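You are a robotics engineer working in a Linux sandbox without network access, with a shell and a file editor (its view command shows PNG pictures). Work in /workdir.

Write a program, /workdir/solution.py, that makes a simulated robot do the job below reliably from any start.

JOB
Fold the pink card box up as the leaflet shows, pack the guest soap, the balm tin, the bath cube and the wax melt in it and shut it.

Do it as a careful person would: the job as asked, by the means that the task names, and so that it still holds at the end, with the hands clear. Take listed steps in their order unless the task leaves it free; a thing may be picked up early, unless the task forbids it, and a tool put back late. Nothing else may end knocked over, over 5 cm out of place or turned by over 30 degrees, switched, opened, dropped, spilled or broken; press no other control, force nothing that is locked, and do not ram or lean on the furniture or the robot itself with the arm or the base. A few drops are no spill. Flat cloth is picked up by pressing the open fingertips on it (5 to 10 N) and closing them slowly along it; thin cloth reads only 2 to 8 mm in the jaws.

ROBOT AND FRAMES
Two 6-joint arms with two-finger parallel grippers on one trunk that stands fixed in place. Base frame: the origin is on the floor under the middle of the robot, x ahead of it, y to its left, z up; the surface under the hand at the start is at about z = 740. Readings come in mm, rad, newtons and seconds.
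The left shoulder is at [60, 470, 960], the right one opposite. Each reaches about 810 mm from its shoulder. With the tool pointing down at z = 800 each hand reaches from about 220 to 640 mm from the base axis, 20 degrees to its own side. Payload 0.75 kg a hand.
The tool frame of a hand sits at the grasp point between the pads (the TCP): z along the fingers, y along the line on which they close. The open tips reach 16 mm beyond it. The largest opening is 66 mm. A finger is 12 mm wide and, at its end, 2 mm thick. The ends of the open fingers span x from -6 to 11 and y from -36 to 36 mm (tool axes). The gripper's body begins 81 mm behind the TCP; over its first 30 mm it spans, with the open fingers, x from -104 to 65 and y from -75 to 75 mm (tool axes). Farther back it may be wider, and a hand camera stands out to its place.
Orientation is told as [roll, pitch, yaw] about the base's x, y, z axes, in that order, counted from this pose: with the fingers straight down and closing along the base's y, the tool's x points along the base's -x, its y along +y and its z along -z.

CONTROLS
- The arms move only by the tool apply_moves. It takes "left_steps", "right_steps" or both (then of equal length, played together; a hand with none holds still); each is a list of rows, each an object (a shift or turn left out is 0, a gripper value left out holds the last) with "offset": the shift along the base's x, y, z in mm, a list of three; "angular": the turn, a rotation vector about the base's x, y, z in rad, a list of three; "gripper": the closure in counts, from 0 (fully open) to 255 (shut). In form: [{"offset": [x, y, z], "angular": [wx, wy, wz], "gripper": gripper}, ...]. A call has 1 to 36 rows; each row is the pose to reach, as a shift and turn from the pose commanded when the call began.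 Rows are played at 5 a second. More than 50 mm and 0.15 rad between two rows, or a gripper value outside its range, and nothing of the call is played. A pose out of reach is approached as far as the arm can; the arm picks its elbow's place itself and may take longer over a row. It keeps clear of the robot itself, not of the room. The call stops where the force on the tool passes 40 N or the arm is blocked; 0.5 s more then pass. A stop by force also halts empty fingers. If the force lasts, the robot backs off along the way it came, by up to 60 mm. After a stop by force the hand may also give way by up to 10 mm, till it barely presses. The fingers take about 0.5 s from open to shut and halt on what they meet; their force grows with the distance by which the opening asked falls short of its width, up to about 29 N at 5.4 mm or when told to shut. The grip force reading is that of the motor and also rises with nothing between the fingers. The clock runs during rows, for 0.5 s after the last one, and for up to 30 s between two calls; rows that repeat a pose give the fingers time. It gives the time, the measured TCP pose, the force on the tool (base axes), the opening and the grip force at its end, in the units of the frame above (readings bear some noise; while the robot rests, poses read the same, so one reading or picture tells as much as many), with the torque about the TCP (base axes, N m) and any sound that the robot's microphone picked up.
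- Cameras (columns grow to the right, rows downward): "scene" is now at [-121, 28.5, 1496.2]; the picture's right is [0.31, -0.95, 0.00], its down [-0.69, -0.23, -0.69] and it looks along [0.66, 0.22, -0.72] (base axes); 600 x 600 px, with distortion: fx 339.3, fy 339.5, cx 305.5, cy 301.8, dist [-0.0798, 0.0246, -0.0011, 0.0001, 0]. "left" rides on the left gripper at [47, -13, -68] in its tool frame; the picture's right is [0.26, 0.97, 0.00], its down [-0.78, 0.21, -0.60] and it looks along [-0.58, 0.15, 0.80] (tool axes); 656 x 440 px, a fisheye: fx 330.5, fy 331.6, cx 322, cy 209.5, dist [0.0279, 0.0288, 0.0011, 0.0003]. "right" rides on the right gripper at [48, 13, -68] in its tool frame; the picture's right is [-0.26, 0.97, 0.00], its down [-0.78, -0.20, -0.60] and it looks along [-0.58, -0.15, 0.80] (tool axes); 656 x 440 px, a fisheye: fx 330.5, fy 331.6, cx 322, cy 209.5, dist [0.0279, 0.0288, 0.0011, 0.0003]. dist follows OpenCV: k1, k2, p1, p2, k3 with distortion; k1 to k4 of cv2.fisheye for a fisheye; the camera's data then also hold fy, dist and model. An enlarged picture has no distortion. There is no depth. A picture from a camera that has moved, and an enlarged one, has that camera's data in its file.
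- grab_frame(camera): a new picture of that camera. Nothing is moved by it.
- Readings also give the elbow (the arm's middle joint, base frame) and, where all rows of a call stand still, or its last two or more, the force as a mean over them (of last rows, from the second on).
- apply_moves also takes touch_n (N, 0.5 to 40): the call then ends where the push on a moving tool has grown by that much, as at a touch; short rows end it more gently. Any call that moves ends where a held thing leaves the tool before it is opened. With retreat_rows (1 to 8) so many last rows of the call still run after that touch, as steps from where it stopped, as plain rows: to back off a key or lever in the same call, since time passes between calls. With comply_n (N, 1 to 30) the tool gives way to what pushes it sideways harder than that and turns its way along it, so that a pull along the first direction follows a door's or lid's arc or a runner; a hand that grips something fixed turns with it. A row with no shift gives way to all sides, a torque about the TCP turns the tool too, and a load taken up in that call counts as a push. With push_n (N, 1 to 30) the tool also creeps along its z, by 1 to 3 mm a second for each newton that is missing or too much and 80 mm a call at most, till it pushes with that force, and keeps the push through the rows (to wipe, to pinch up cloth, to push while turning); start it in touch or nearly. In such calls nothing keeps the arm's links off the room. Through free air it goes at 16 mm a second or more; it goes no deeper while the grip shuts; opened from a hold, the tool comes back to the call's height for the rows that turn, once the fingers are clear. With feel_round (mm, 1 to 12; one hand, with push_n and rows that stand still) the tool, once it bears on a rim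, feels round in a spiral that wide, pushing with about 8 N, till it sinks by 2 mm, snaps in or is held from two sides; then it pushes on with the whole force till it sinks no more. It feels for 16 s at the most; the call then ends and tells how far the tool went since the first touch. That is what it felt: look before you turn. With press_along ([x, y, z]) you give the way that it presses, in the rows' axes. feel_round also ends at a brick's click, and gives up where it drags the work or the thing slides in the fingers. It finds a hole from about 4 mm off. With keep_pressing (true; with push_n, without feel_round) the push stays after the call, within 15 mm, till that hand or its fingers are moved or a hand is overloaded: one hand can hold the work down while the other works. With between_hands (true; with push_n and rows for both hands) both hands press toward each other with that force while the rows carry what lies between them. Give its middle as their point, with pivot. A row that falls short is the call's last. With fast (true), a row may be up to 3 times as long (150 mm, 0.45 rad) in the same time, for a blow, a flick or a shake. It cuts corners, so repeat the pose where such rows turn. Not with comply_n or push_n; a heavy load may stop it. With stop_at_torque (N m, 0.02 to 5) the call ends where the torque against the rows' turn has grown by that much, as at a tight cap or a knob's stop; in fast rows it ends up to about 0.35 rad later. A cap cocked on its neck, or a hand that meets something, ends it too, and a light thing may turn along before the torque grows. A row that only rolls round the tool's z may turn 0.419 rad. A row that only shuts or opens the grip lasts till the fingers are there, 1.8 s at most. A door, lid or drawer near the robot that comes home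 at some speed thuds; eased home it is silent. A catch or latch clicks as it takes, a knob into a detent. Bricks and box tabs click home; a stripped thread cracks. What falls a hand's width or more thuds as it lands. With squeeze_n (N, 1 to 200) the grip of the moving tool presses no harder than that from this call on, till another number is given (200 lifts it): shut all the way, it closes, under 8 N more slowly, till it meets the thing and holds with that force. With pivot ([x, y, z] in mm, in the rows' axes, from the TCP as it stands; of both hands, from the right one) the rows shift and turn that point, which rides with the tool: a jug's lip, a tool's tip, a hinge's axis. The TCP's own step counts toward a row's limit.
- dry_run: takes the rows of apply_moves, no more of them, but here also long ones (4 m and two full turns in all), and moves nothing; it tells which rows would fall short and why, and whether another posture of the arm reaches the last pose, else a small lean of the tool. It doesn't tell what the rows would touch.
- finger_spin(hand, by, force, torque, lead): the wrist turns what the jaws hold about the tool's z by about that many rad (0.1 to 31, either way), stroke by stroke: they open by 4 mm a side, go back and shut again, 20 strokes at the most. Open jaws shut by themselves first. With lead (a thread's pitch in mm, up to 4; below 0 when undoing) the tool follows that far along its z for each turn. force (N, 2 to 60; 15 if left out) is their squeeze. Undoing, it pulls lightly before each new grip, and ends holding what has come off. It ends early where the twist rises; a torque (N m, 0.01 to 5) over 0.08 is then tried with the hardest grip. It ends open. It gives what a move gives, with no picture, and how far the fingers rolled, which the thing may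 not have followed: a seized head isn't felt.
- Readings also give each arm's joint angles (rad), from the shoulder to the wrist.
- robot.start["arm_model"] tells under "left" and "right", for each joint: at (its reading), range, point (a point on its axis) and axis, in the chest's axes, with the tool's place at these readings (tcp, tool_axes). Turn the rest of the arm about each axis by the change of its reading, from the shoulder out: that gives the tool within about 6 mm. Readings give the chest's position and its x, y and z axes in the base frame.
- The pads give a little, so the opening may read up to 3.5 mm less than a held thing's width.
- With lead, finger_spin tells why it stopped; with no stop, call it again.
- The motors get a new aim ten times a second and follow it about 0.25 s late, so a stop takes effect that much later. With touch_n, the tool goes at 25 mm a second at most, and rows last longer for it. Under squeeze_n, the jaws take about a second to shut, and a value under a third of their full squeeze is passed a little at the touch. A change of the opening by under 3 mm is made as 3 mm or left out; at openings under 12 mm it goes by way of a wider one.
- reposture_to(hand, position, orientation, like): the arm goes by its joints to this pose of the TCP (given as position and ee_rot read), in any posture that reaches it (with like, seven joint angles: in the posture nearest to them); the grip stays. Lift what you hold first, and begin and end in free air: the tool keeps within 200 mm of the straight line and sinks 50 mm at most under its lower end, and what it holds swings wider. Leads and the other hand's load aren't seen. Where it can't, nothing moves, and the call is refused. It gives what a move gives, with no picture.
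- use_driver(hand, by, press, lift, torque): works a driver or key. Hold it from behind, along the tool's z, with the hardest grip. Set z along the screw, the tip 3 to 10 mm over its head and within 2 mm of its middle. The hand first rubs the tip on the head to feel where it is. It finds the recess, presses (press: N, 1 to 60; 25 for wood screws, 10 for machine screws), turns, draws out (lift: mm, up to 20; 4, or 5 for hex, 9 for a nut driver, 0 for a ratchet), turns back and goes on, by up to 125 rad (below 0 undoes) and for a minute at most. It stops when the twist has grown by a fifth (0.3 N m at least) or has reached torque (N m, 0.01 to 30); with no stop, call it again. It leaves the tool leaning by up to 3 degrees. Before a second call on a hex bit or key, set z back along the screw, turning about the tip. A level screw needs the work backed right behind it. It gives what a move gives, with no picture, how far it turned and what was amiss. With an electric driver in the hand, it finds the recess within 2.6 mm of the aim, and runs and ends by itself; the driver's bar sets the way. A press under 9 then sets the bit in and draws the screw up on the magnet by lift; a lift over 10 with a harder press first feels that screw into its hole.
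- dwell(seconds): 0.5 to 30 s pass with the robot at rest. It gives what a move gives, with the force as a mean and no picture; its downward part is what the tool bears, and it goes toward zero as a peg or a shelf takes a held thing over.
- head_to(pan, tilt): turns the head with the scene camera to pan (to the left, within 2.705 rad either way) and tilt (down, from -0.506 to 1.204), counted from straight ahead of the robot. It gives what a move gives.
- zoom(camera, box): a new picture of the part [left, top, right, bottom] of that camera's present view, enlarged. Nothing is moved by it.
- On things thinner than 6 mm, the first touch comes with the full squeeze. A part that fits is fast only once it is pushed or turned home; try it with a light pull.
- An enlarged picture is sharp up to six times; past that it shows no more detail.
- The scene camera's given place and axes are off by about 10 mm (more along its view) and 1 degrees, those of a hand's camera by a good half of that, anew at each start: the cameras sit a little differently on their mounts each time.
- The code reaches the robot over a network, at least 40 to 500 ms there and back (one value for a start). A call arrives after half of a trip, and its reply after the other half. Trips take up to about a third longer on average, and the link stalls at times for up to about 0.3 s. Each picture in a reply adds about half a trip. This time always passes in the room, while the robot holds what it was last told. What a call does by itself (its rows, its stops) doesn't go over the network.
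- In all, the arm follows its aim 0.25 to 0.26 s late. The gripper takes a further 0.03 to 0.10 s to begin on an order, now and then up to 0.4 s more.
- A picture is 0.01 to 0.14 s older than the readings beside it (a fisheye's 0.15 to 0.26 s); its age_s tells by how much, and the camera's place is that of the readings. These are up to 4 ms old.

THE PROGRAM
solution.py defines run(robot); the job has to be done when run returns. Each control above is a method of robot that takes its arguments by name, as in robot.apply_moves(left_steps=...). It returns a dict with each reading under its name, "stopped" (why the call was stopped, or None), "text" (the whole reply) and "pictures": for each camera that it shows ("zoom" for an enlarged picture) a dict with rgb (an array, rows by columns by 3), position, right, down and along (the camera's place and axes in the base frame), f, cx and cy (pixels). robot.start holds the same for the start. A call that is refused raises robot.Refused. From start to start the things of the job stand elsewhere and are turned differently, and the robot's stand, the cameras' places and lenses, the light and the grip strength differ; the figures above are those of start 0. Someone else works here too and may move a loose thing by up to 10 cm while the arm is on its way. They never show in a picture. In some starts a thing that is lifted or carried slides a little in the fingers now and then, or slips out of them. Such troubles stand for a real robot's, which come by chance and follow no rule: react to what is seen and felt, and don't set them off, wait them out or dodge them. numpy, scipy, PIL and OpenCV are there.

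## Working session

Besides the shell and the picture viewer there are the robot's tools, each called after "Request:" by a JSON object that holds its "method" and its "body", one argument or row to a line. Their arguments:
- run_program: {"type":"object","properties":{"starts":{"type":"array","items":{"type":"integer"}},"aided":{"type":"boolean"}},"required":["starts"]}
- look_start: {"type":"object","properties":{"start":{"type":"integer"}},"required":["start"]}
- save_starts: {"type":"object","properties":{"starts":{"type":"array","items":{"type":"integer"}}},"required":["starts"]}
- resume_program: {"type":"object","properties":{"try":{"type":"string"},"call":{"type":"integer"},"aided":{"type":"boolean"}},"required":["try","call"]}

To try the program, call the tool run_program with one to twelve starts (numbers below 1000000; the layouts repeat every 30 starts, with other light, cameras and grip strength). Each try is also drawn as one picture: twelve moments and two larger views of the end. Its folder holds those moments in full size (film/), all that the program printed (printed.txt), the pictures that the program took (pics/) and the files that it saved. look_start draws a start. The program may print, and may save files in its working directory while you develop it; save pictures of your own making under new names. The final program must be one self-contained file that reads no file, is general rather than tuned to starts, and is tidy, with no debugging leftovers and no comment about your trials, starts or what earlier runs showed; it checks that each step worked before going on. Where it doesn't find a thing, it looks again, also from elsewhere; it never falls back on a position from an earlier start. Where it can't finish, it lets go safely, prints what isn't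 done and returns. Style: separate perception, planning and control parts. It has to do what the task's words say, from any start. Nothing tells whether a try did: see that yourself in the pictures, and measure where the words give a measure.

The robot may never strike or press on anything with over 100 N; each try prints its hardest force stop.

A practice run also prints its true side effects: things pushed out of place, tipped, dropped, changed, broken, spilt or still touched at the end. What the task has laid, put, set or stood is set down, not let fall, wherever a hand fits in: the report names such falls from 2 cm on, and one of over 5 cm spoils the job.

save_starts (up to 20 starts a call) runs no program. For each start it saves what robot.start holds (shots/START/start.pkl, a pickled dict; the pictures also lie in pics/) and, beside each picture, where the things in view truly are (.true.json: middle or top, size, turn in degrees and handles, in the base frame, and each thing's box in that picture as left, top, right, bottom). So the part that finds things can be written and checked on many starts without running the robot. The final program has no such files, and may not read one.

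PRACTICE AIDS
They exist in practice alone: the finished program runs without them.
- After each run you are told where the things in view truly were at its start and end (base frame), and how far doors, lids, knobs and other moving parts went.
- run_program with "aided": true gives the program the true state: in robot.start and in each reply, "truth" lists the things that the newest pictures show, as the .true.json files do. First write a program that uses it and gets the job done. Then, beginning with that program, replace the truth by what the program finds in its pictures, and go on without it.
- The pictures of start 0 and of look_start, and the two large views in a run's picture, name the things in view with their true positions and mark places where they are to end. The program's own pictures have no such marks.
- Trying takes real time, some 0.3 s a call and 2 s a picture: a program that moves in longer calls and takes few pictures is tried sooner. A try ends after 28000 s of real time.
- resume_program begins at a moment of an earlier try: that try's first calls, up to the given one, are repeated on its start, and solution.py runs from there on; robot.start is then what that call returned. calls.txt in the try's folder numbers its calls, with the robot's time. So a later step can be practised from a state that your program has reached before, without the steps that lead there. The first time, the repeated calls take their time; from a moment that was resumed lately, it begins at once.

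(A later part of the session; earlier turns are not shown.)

View /workdir/tmp/a.png

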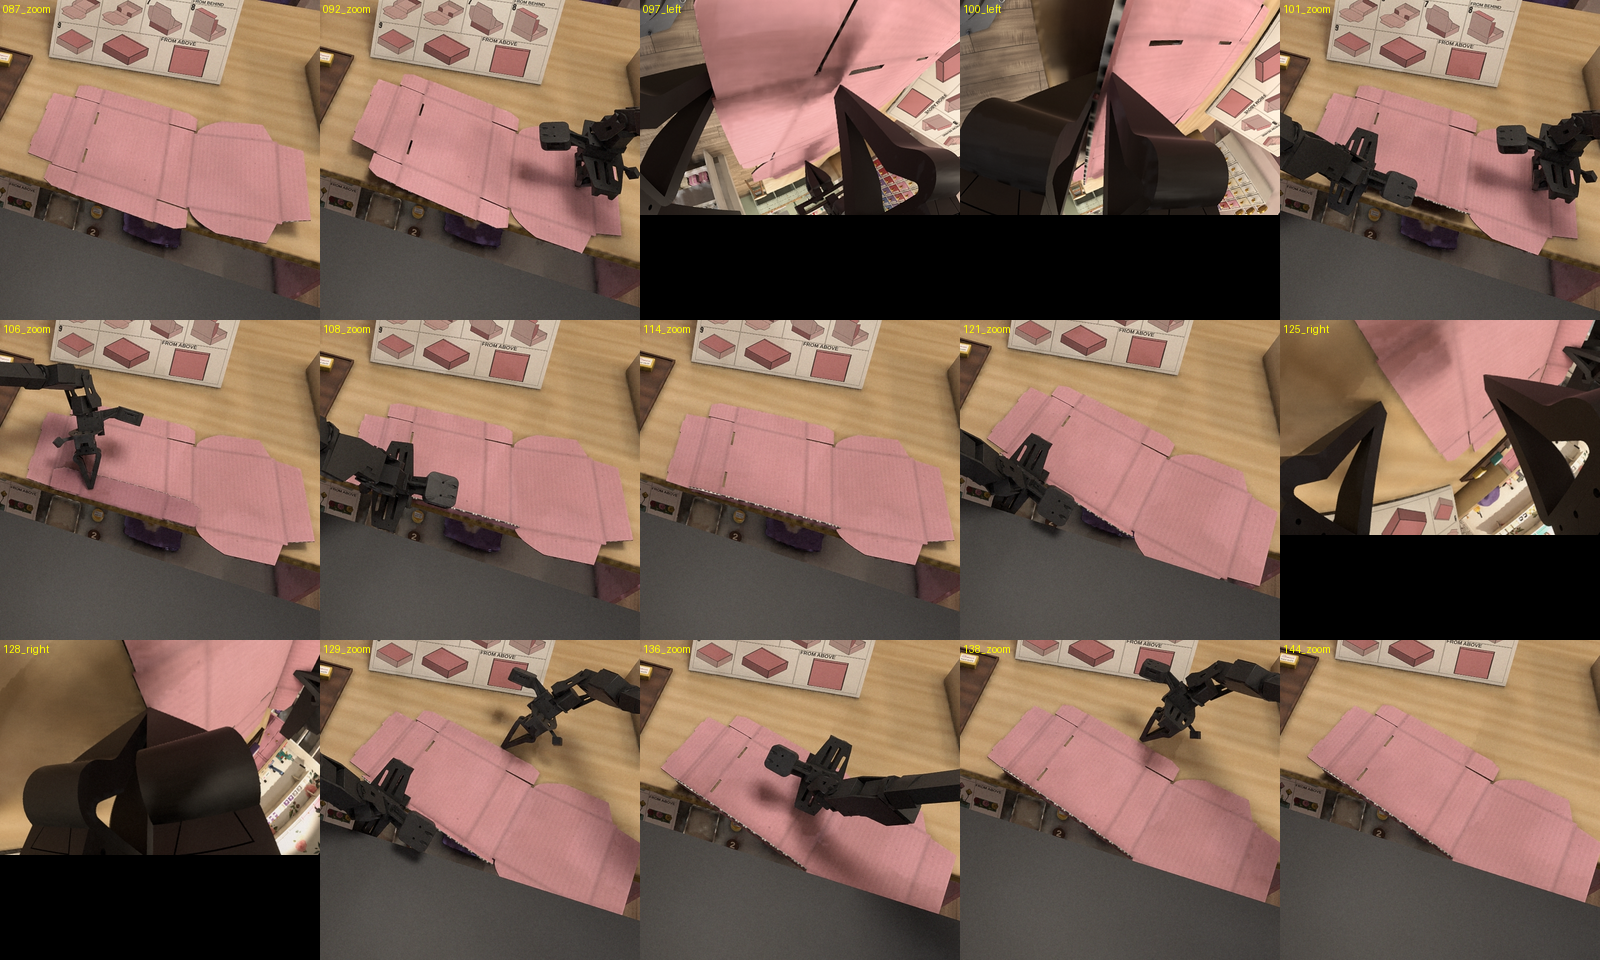

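```bash
cd /workdir; ls -la; wc -l *.py
```

```text
total 152
drwxr-xr-x  8 agent agent 4096 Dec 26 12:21 .
drwxr-xr-x 22 root  root  4096 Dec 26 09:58 ..
drwxr-xr-x  2 agent agent 4096 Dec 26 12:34 __pycache__
-rw-r--r--  1 agent agent 3820 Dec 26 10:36 calib.py
-rw-r--r--  1 agent agent 2129 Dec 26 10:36 calib2.py
-rw-r--r--  1 agent agent 1073 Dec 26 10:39 calib3.py
-rw-r--r--  1 agent agent  954 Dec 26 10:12 cam.py
-rw-r--r--  1 agent agent 2669 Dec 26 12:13 carton.py
-rw-r--r--  1 agent agent 1548 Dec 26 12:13 clear.py
-rw-r--r--  1 agent agent 8501 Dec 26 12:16 core.py
-rw-r--r--  1 agent agent 7149 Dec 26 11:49 core_old.py
-rw-r--r--  1 agent agent 2242 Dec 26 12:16 dev.py
-rw-r--r--  1 agent agent 1658 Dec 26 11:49 exp.py
-rw-r--r--  1 agent agent 1860 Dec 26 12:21 fake.py
-rw-r--r--  1 agent agent 1070 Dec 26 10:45 fr.py
-rw-r--r--  1 agent agent  782 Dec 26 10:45 fr2.py
-rw-r--r--  1 agent agent  804 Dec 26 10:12 hinge.py
-rw-r--r--  1 agent agent 8635 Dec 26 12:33 job.py
-rw-r--r--  1 agent agent   80 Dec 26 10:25 l.sh
-rw-r--r--  1 agent agent 4518 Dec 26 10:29 lib.py
-rw-r--r--  1 agent agent 1045 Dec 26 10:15 mont.py
drwxr-xr-x  2 agent agent 4096 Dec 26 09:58 pics
-rw-r--r--  1 agent agent 5314 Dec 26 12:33 plan.py
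drwxr-xr-x 33 agent agent 4096 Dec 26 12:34 runs
-rw-r--r--  1 agent agent  333 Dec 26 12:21 sel.sh
drwxr-xr-x 32 agent agent 4096 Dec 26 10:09 shots
-rw-r--r--  1 agent agent  102 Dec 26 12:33 solution.py
drwxr-xr-x  3 agent agent 4096 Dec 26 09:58 start0
drwxr-xr-x  2 agent agent 4096 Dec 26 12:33 tmp
   59 calib.py
   33 calib2.py
   18 calib3.py
   20 cam.py
   37 carton.py
   26 clear.py
  155 core.py
  135 core_old.py
   34 dev.py
   30 exp.py
   32 fake.py
   17 fr.py
   13 fr2.py
   16 hinge.py
  123 job.py
   92 lib.py
   15 mont.py
   81 plan.py
    3 solution.py
  939 total
```

```bash
cd /workdir; cat core.py; cat carton.py
```

```text
import numpy as np, cv2
UP=np.array([0.,0.,1.])
DOWNWARD=np.diag([-1.,1.,-1.])
HANDS=('left','right')
OPEN=66.
rad=np.radians
def unit(v):
    v=np.asarray(v,float); return v/np.linalg.norm(v)
def turn(v): return cv2.Rodrigues(np.asarray(v,float))[0]
def turn_vector(R):
    w=0.5*np.array([R[2,1]-R[1,2],R[0,2]-R[2,0],R[1,0]-R[0,1]]); s=np.linalg.norm(w)
    a=np.arctan2(s,0.5*(np.trace(R)-1))
    if a>3.0: return cv2.Rodrigues(R)[0].ravel()
    return w*(a/s) if s>1e-12 else w
def yaw_turn(a): return turn([0,0,a])
def cross(a,b): return np.array([a[1]*b[2]-a[2]*b[1],a[2]*b[0]-a[0]*b[2],a[0]*b[1]-a[1]*b[0]])
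def tool(z,y):
    z=unit(z); y=np.asarray(y,float); y=unit(y-z*(y@z)); return np.array([cross(y,z),y,z]).T
def wrap(a): return (a+np.pi)%(2*np.pi)-np.pi
JOINTS=[0,1,3,4,5,6]
class Chain:
    def __init__(s,m,chest):
        s.at=np.array(m['at'])[JOINTS]; s.limits=np.array(m['range'])[JOINTS]
        s.points=np.array(m['point'])[JOINTS]+chest; s.axes=np.array([unit(a) for a in np.array(m['axis'])[JOINTS]])
        s.tcp=np.array(m['tcp'])+chest; U,_,V=np.linalg.svd(np.array(m['tool_axes']).T); s.R=U@V
        tcp,_,P,A=s.forward(np.zeros(6)); s.sign=np.sign(A.sum(1))
        s.shoulder=P[1]; s.upper=np.linalg.norm(P[2]-P[1]); s.crook=np.arctan2(P[2,0]-P[1,0],P[2,2]-P[1,2])
        s.fore=np.linalg.norm(P[4]-P[2]); s.hand=np.linalg.norm(tcp-P[4])
    def forward(s,q):
        R=np.eye(3); t=np.zeros(3); P=np.empty((6,3)); A=np.empty((6,3))
        for i in range(6):
            P[i]=R@s.points[i]+t; A[i]=R@s.axes[i]
            R=R@turn(s.axes[i]*(q[i]-s.at[i])); t=P[i]-R@s.points[i]
        return R@s.tcp+t,R@s.R,P,A
    def inverse(s,p,R):
        """Joint angles with the elbow up and the wrist bent down, and the room (rad) left to the nearest limit."""
        w=p-s.hand*R[:,2]-s.shoulder; d=np.linalg.norm(w)
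        c=(d*d-s.upper**2-s.fore**2)/(2*s.upper*s.fore); bend=np.arccos(np.clip(c,-1,1))
        rise=np.arctan2(np.hypot(w[0],w[1]),w[2])-np.arctan2(s.fore*np.sin(bend),s.upper+s.fore*np.cos(bend))
        q=np.array([np.arctan2(w[1],w[0]),rise-s.crook,bend+s.crook,0,0,0])
        M=turn([0,-q[1]-q[2],0])@yaw_turn(-q[0])@R
        q[3:]=np.arctan2(M[1,2],M[0,2]),np.arccos(np.clip(M[2,2],-1,1)),np.arctan2(M[2,1],-M[2,0])
        q*=s.sign
        room=min((q-s.limits[:,0]).min(),(s.limits[:,1]-q).min(),q[4]-0.15,bend-0.15 if c<1 else 1-c-0.15)
        return q,room
    def gravity(s,q):
        p,R,P,A=s.forward(q)
        parts=[(1,0.8,P[1]+(P[2]-P[1])*0.69),(2,0.32,P[2]+(P[4]-P[2])*0.35),(3,0.41,P[2]+(P[4]-P[2])*0.84),(5,0.715,P[4]+R[:,2]*96-R[:,0]*10)]
        return np.array([-9.81e-3*sum(m*cross(A[i],c-P[i])[2] for j,m,c in parts if j>=i) for i in range(6)])
BASE_PIVOT=np.array([400.,0,800])
LAG=np.array([4,10.6,7.6,1.2,1.4,4.8])*1e-3
SAG=np.array([0,2.6,2.7,15,11,0])*1e-3
STIFFNESS=np.array([250,265,227,60,120,20.])
class Unreachable(Exception): pass
class Arm:
    """calib: 0-5 joint offsets (0.01 rad), 6-11 camera mount, 12-17 base"""
    def __init__(s,name,start):
        s.name=name; s.chain=Chain(start['arm_model'][name],np.array([0,0,960.]))
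        s.calib=np.zeros(18); s.update(start)
        s.aim=s.q.copy(); s.way=np.zeros(6); s.trust=0
        s.sent=(s.read[0]+[0,0,8],DOWNWARD); s.opening=OPEN
    def update(s,r):
        rpy=r[s.name+'_ee_rot']; R=turn([0,0,rpy[2]])@turn([0,rpy[1],0])@turn([rpy[0],0,0])@DOWNWARD
        s.read=(np.array(r[s.name+'_position']),R); s.q=np.array(r[s.name+'_joint angles'])[JOINTS]
        q,room=s.chain.inverse(*s.read)
        if np.abs(q-s.q).max()<0.01: s.q=q
        s.force=np.array(r[s.name+'_contact_force']); s.width=r[s.name+'_width']
    def true_pose(s,q=None,c=None):
        c=s.calib if c is None else c
        p,R=s.chain.forward((s.q if q is None else q)+c[:6]*.01)[:2]; B=turn(c[12:15]*.01)
        return B@(p-BASE_PIVOT)+BASE_PIVOT+c[15:18],B@R
    def joints_for(s,p,R):
        c=s.calib; B=turn(c[12:15]*.01)
        q,room=s.chain.inverse(B.T@(p-c[15:18]-BASE_PIVOT)+BASE_PIVOT,B.T@R)
        q=q-c[:6]*.01
        return q,min(room,q[4]-0.15,q[2]-s.chain.crook-0.15,*(s.chain.limits[:,1]-q),*(q-s.chain.limits[:,0]))
    def command_for(s,q,force=None):
        s.way=np.clip(s.way+(q-s.aim)/0.002,-1,1); s.aim=q
        q1=q+LAG*s.way-SAG*s.chain.gravity(q)
        if force is not None:
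            p,R,P,A=s.chain.forward(q); q1=q1+np.cross(A,p+16*R[:,2]-P)@force*1e-3/STIFFNESS
        return s.chain.forward(q1)[:2]
    def learn(s):
        p,R=s.chain.forward(s.aim)[:2]; p1,R1=s.chain.forward(s.q)[:2]; s.trust+=1; gain=max(1/s.trust,0.15)
        s.sent=(s.sent[0]+gain*(p1-p),turn(gain*turn_vector(R1@R.T))@s.sent[1])
    def camera(s,pic,q,c=None):
        c=s.calib if c is None else c
        p0,R0=s.chain.forward(q)[:2]; p,R=s.true_pose(q,c)
        axes=np.array([pic['right'],pic['down'],pic['along']]).T
        return R@turn(c[6:9]*.01)@R0.T@axes, p+R@(R0.T@(pic['position']-p0)+c[9:12])
_log=None
def log(*a):
    global _log
    if _log is None: _log=open('log.txt','w'); np.set_printoptions(suppress=True,precision=1,linewidth=200)
    print(*a,file=_log,flush=True)
def between(a,b,t): return a[0]+(b[0]-a[0])*t,turn(turn_vector(b[1]@a[1].T)*t)@a[1]
def steps(a,b,shift,angle): return max(1,int(np.ceil(max(np.linalg.norm(b[0]-a[0])/shift,np.linalg.norm(turn_vector(b[1]@a[1].T))/angle))))
class Motion:
    def __init__(s,robot):
        s.robot=robot; s.arms={h:Arm(h,robot.start) for h in HANDS}; s.reply=robot.start
    def goal(s,h):
        a=s.arms[h]; return (*a.true_pose(a.aim),a.opening)
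    def joints(s,h,pose):
        q,room=s.arms[h].joints_for(np.asarray(pose[0],float),pose[1])
        if room<0.1: log('  !! room',h,round(room,2),q*57.3)
        if room<0: raise Unreachable(h)
        return q
    def go(s,**goals):
        """free air, by the joints"""
        ends={h:s.joints(h,g) for h,g in goals.items()}
        n=int(max(np.abs((ends[h]-s.arms[h].aim)/[.08,.08,.1,.14,.14,.14]).max() for h in ends))+2
        track={h:[(s.arms[h].aim+(ends[h]-s.arms[h].aim)*t,goals[h][2] if len(goals[h])>2 else None) for t in [*np.linspace(0,1,n+1)[1:],1]] for h in ends}
        ok=s.play(track,{})
        if ok:
            for h in ends: s.arms[h].learn()
        return ok
    def move(s,step=30,turn_step=0.12,hold=0,force={},**kw):
        paths={h:kw.pop(h) for h in HANDS if h in kw}
        track={h:[] for h in paths}; prev={h:s.goal(h) for h in paths}
        for i in range(max(len(p) for p in paths.values())):
            W={h:paths[h][min(i,len(paths[h])-1)] for h in paths}
            k=max(steps(prev[h],W[h],step,turn_step) for h in paths)
            for h in paths:
                track[h]+=[(s.joints(h,between(prev[h],W[h],j/k)),prev[h][2]+(W[h][2]-prev[h][2])*j/k) for j in range(1,k+1)]; prev[h]=W[h]
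        return s.play({h:t+t[-1:]*hold for h,t in track.items()},force,**kw)
    def play(s,track,force,**kw):
        full={h:[] for h in track}; prev={h:s.arms[h].sent for h in track}
        for i in range(len(next(iter(track.values())))):
            W={h:s.arms[h].command_for(track[h][i][0],force.get(h)) for h in track}
            k=max(steps(prev[h],W[h],49,0.148) for h in track)
            for h in track:
                full[h]+=[(*between(prev[h],W[h],j/k),track[h][i][1]) for j in range(1,k+1)]; prev[h]=W[h]
        for i in range(0,len(next(iter(full.values()))),36):
            args={}
            for h in full:
                a=s.arms[h]; args[h+'_steps']=[]
                for p,R,g in full[h][i:i+36]:
                    row={'offset':(p-a.sent[0]).tolist(),'angular':turn_vector(R@a.sent[1].T).tolist()}
                    if g is not None: a.opening=g; row['gripper']=int(round(255*(1-g/OPEN)))
                    args[h+'_steps'].append(row)
                a.sent=(p,R)
            s.note(s.robot.apply_moves(**args,**kw))
            short='out of reach' in s.reply['text']
            if s.reply['stopped'] or short:
                log('  !! STOPPED',s.reply['stopped'])
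                for h in full:
                    a=s.arms[h]; a.aim=a.q.copy(); a.trust=0
                    a.sent=a.command_for(a.q) if short else a.read
                return False
        return True
    def note(s,r):
        s.reply=r
        for a in s.arms.values(): a.update(r)
        for l in r['text'].split('\n'):
            if not l.startswith(('left_','right_','time_s','chest','head pan','stops so far')) and 'joints allow' not in l: log('  text:',l[:300])
from core import *
TABLE=740.0
HALF_CARD=1.4
def mirrored(points): return [(-x,y) for x,y in points[::-1]]
def symmetric(points): return points+mirrored(points)
# name: parent, a point of the crease, the way out from the crease, outline (all in the flat blank)
PANELS={'base':(None,None,None,symmetric([(96.5,-81.5),(96.5,81.5)])),
 'front wall':('base',(0,81.5),(0,1),symmetric([(97.5,81.5),(97.5,132.5)])),
 'wall top':('front wall',(0,132.5),(0,1),symmetric([(94,132.5),(93.7,139.5)])),
 'inner wall':('wall top',(0,139.5),(0,1),symmetric([(93.7,139.5),(92,188.3),(71,188.3),(69,191.2),(37,191.2),(35,188.3)])),
 'back wall':('base',(0,-81.5),(0,-1),symmetric([(96.5,-132.6),(96.5,-81.5)])),
 'lid':('back wall',(0,-132.6),(0,-1),symmetric([(92,-285.7),(92,-132.6)])),
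 'flap':('lid',(0,-285.7),(0,-1),symmetric([(76.5,-327.6),(87,-285.7)]))}
for name,sign,flip in (('far',1,list),('near',-1,mirrored)):
    PANELS[name+' side']=('base',(96.5*sign,0),(sign,0),flip([(96.5,-78.2),(147.7,-78.2),(147.7,78.2),(96.5,78.2)]))
    PANELS[name+' front ear']=(name+' side',(123*sign,78.2),(0,1),flip([(99.5,78.2),(146,78.2),(146,118.5),(136.5,138),(99.5,138)]))
    PANELS[name+' back ear']=(name+' side',(123*sign,-78.2),(0,-1),flip([(99.5,-136),(136,-136),(146,-116),(146,-78.2),(99.5,-78.2)]))
    PANELS[name+' wing']=('lid',(92*sign,-224),(sign,0),flip([(92,-278),(135.5,-262),(135.5,-186),(123,-163),(112,-149),(102,-141.5),(92,-139)]))
class Carton:
    """Pose of the base and the angle of each crease."""
    def __init__(s,centre,axes,angles=None):
        s.centre=np.array(centre,float); s.axes=axes; s.angles=dict.fromkeys(list(PANELS)[1:],0.0); s.angles.update(angles or {})
    def changed(s,**kw):
        return Carton(kw.get('centre',s.centre),kw.get('axes',s.axes),{**s.angles,**kw.get('angles',{})})
    def frame(s,name):
        parent,point,out,_=PANELS[name]
        if parent is None: return s.axes,s.centre
        R,t=s.frame(parent); point=np.array([*point,0.]); fold=turn(np.array([out[1],-out[0],0])*s.angles[name])
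        return R@fold,t+R@(point-fold@point)
    def at(s,name,points):
        R,t=s.frame(name); return np.asarray(points,float)@R.T+t
    def crease(s,name):
        """origin and axes (out, along, up) of a crease in its parent panel"""
        parent,point,out,_=PANELS[name]; R,t=s.frame(parent)
        return R@[*point,0]+t,R@np.array([[out[0],out[1],0],[-out[1],out[0],0],[0,0,1]],float).T
    def yaw(s): return np.arctan2(s.axes[1,0]-s.axes[0,1],s.axes[0,0]+s.axes[1,1])
def flat_carton(x,y,yaw,**angles): return Carton([x,y,TABLE+HALF_CARD],yaw_turn(yaw),{k.replace('_',' '):np.radians(v) for k,v in angles.items()})
```

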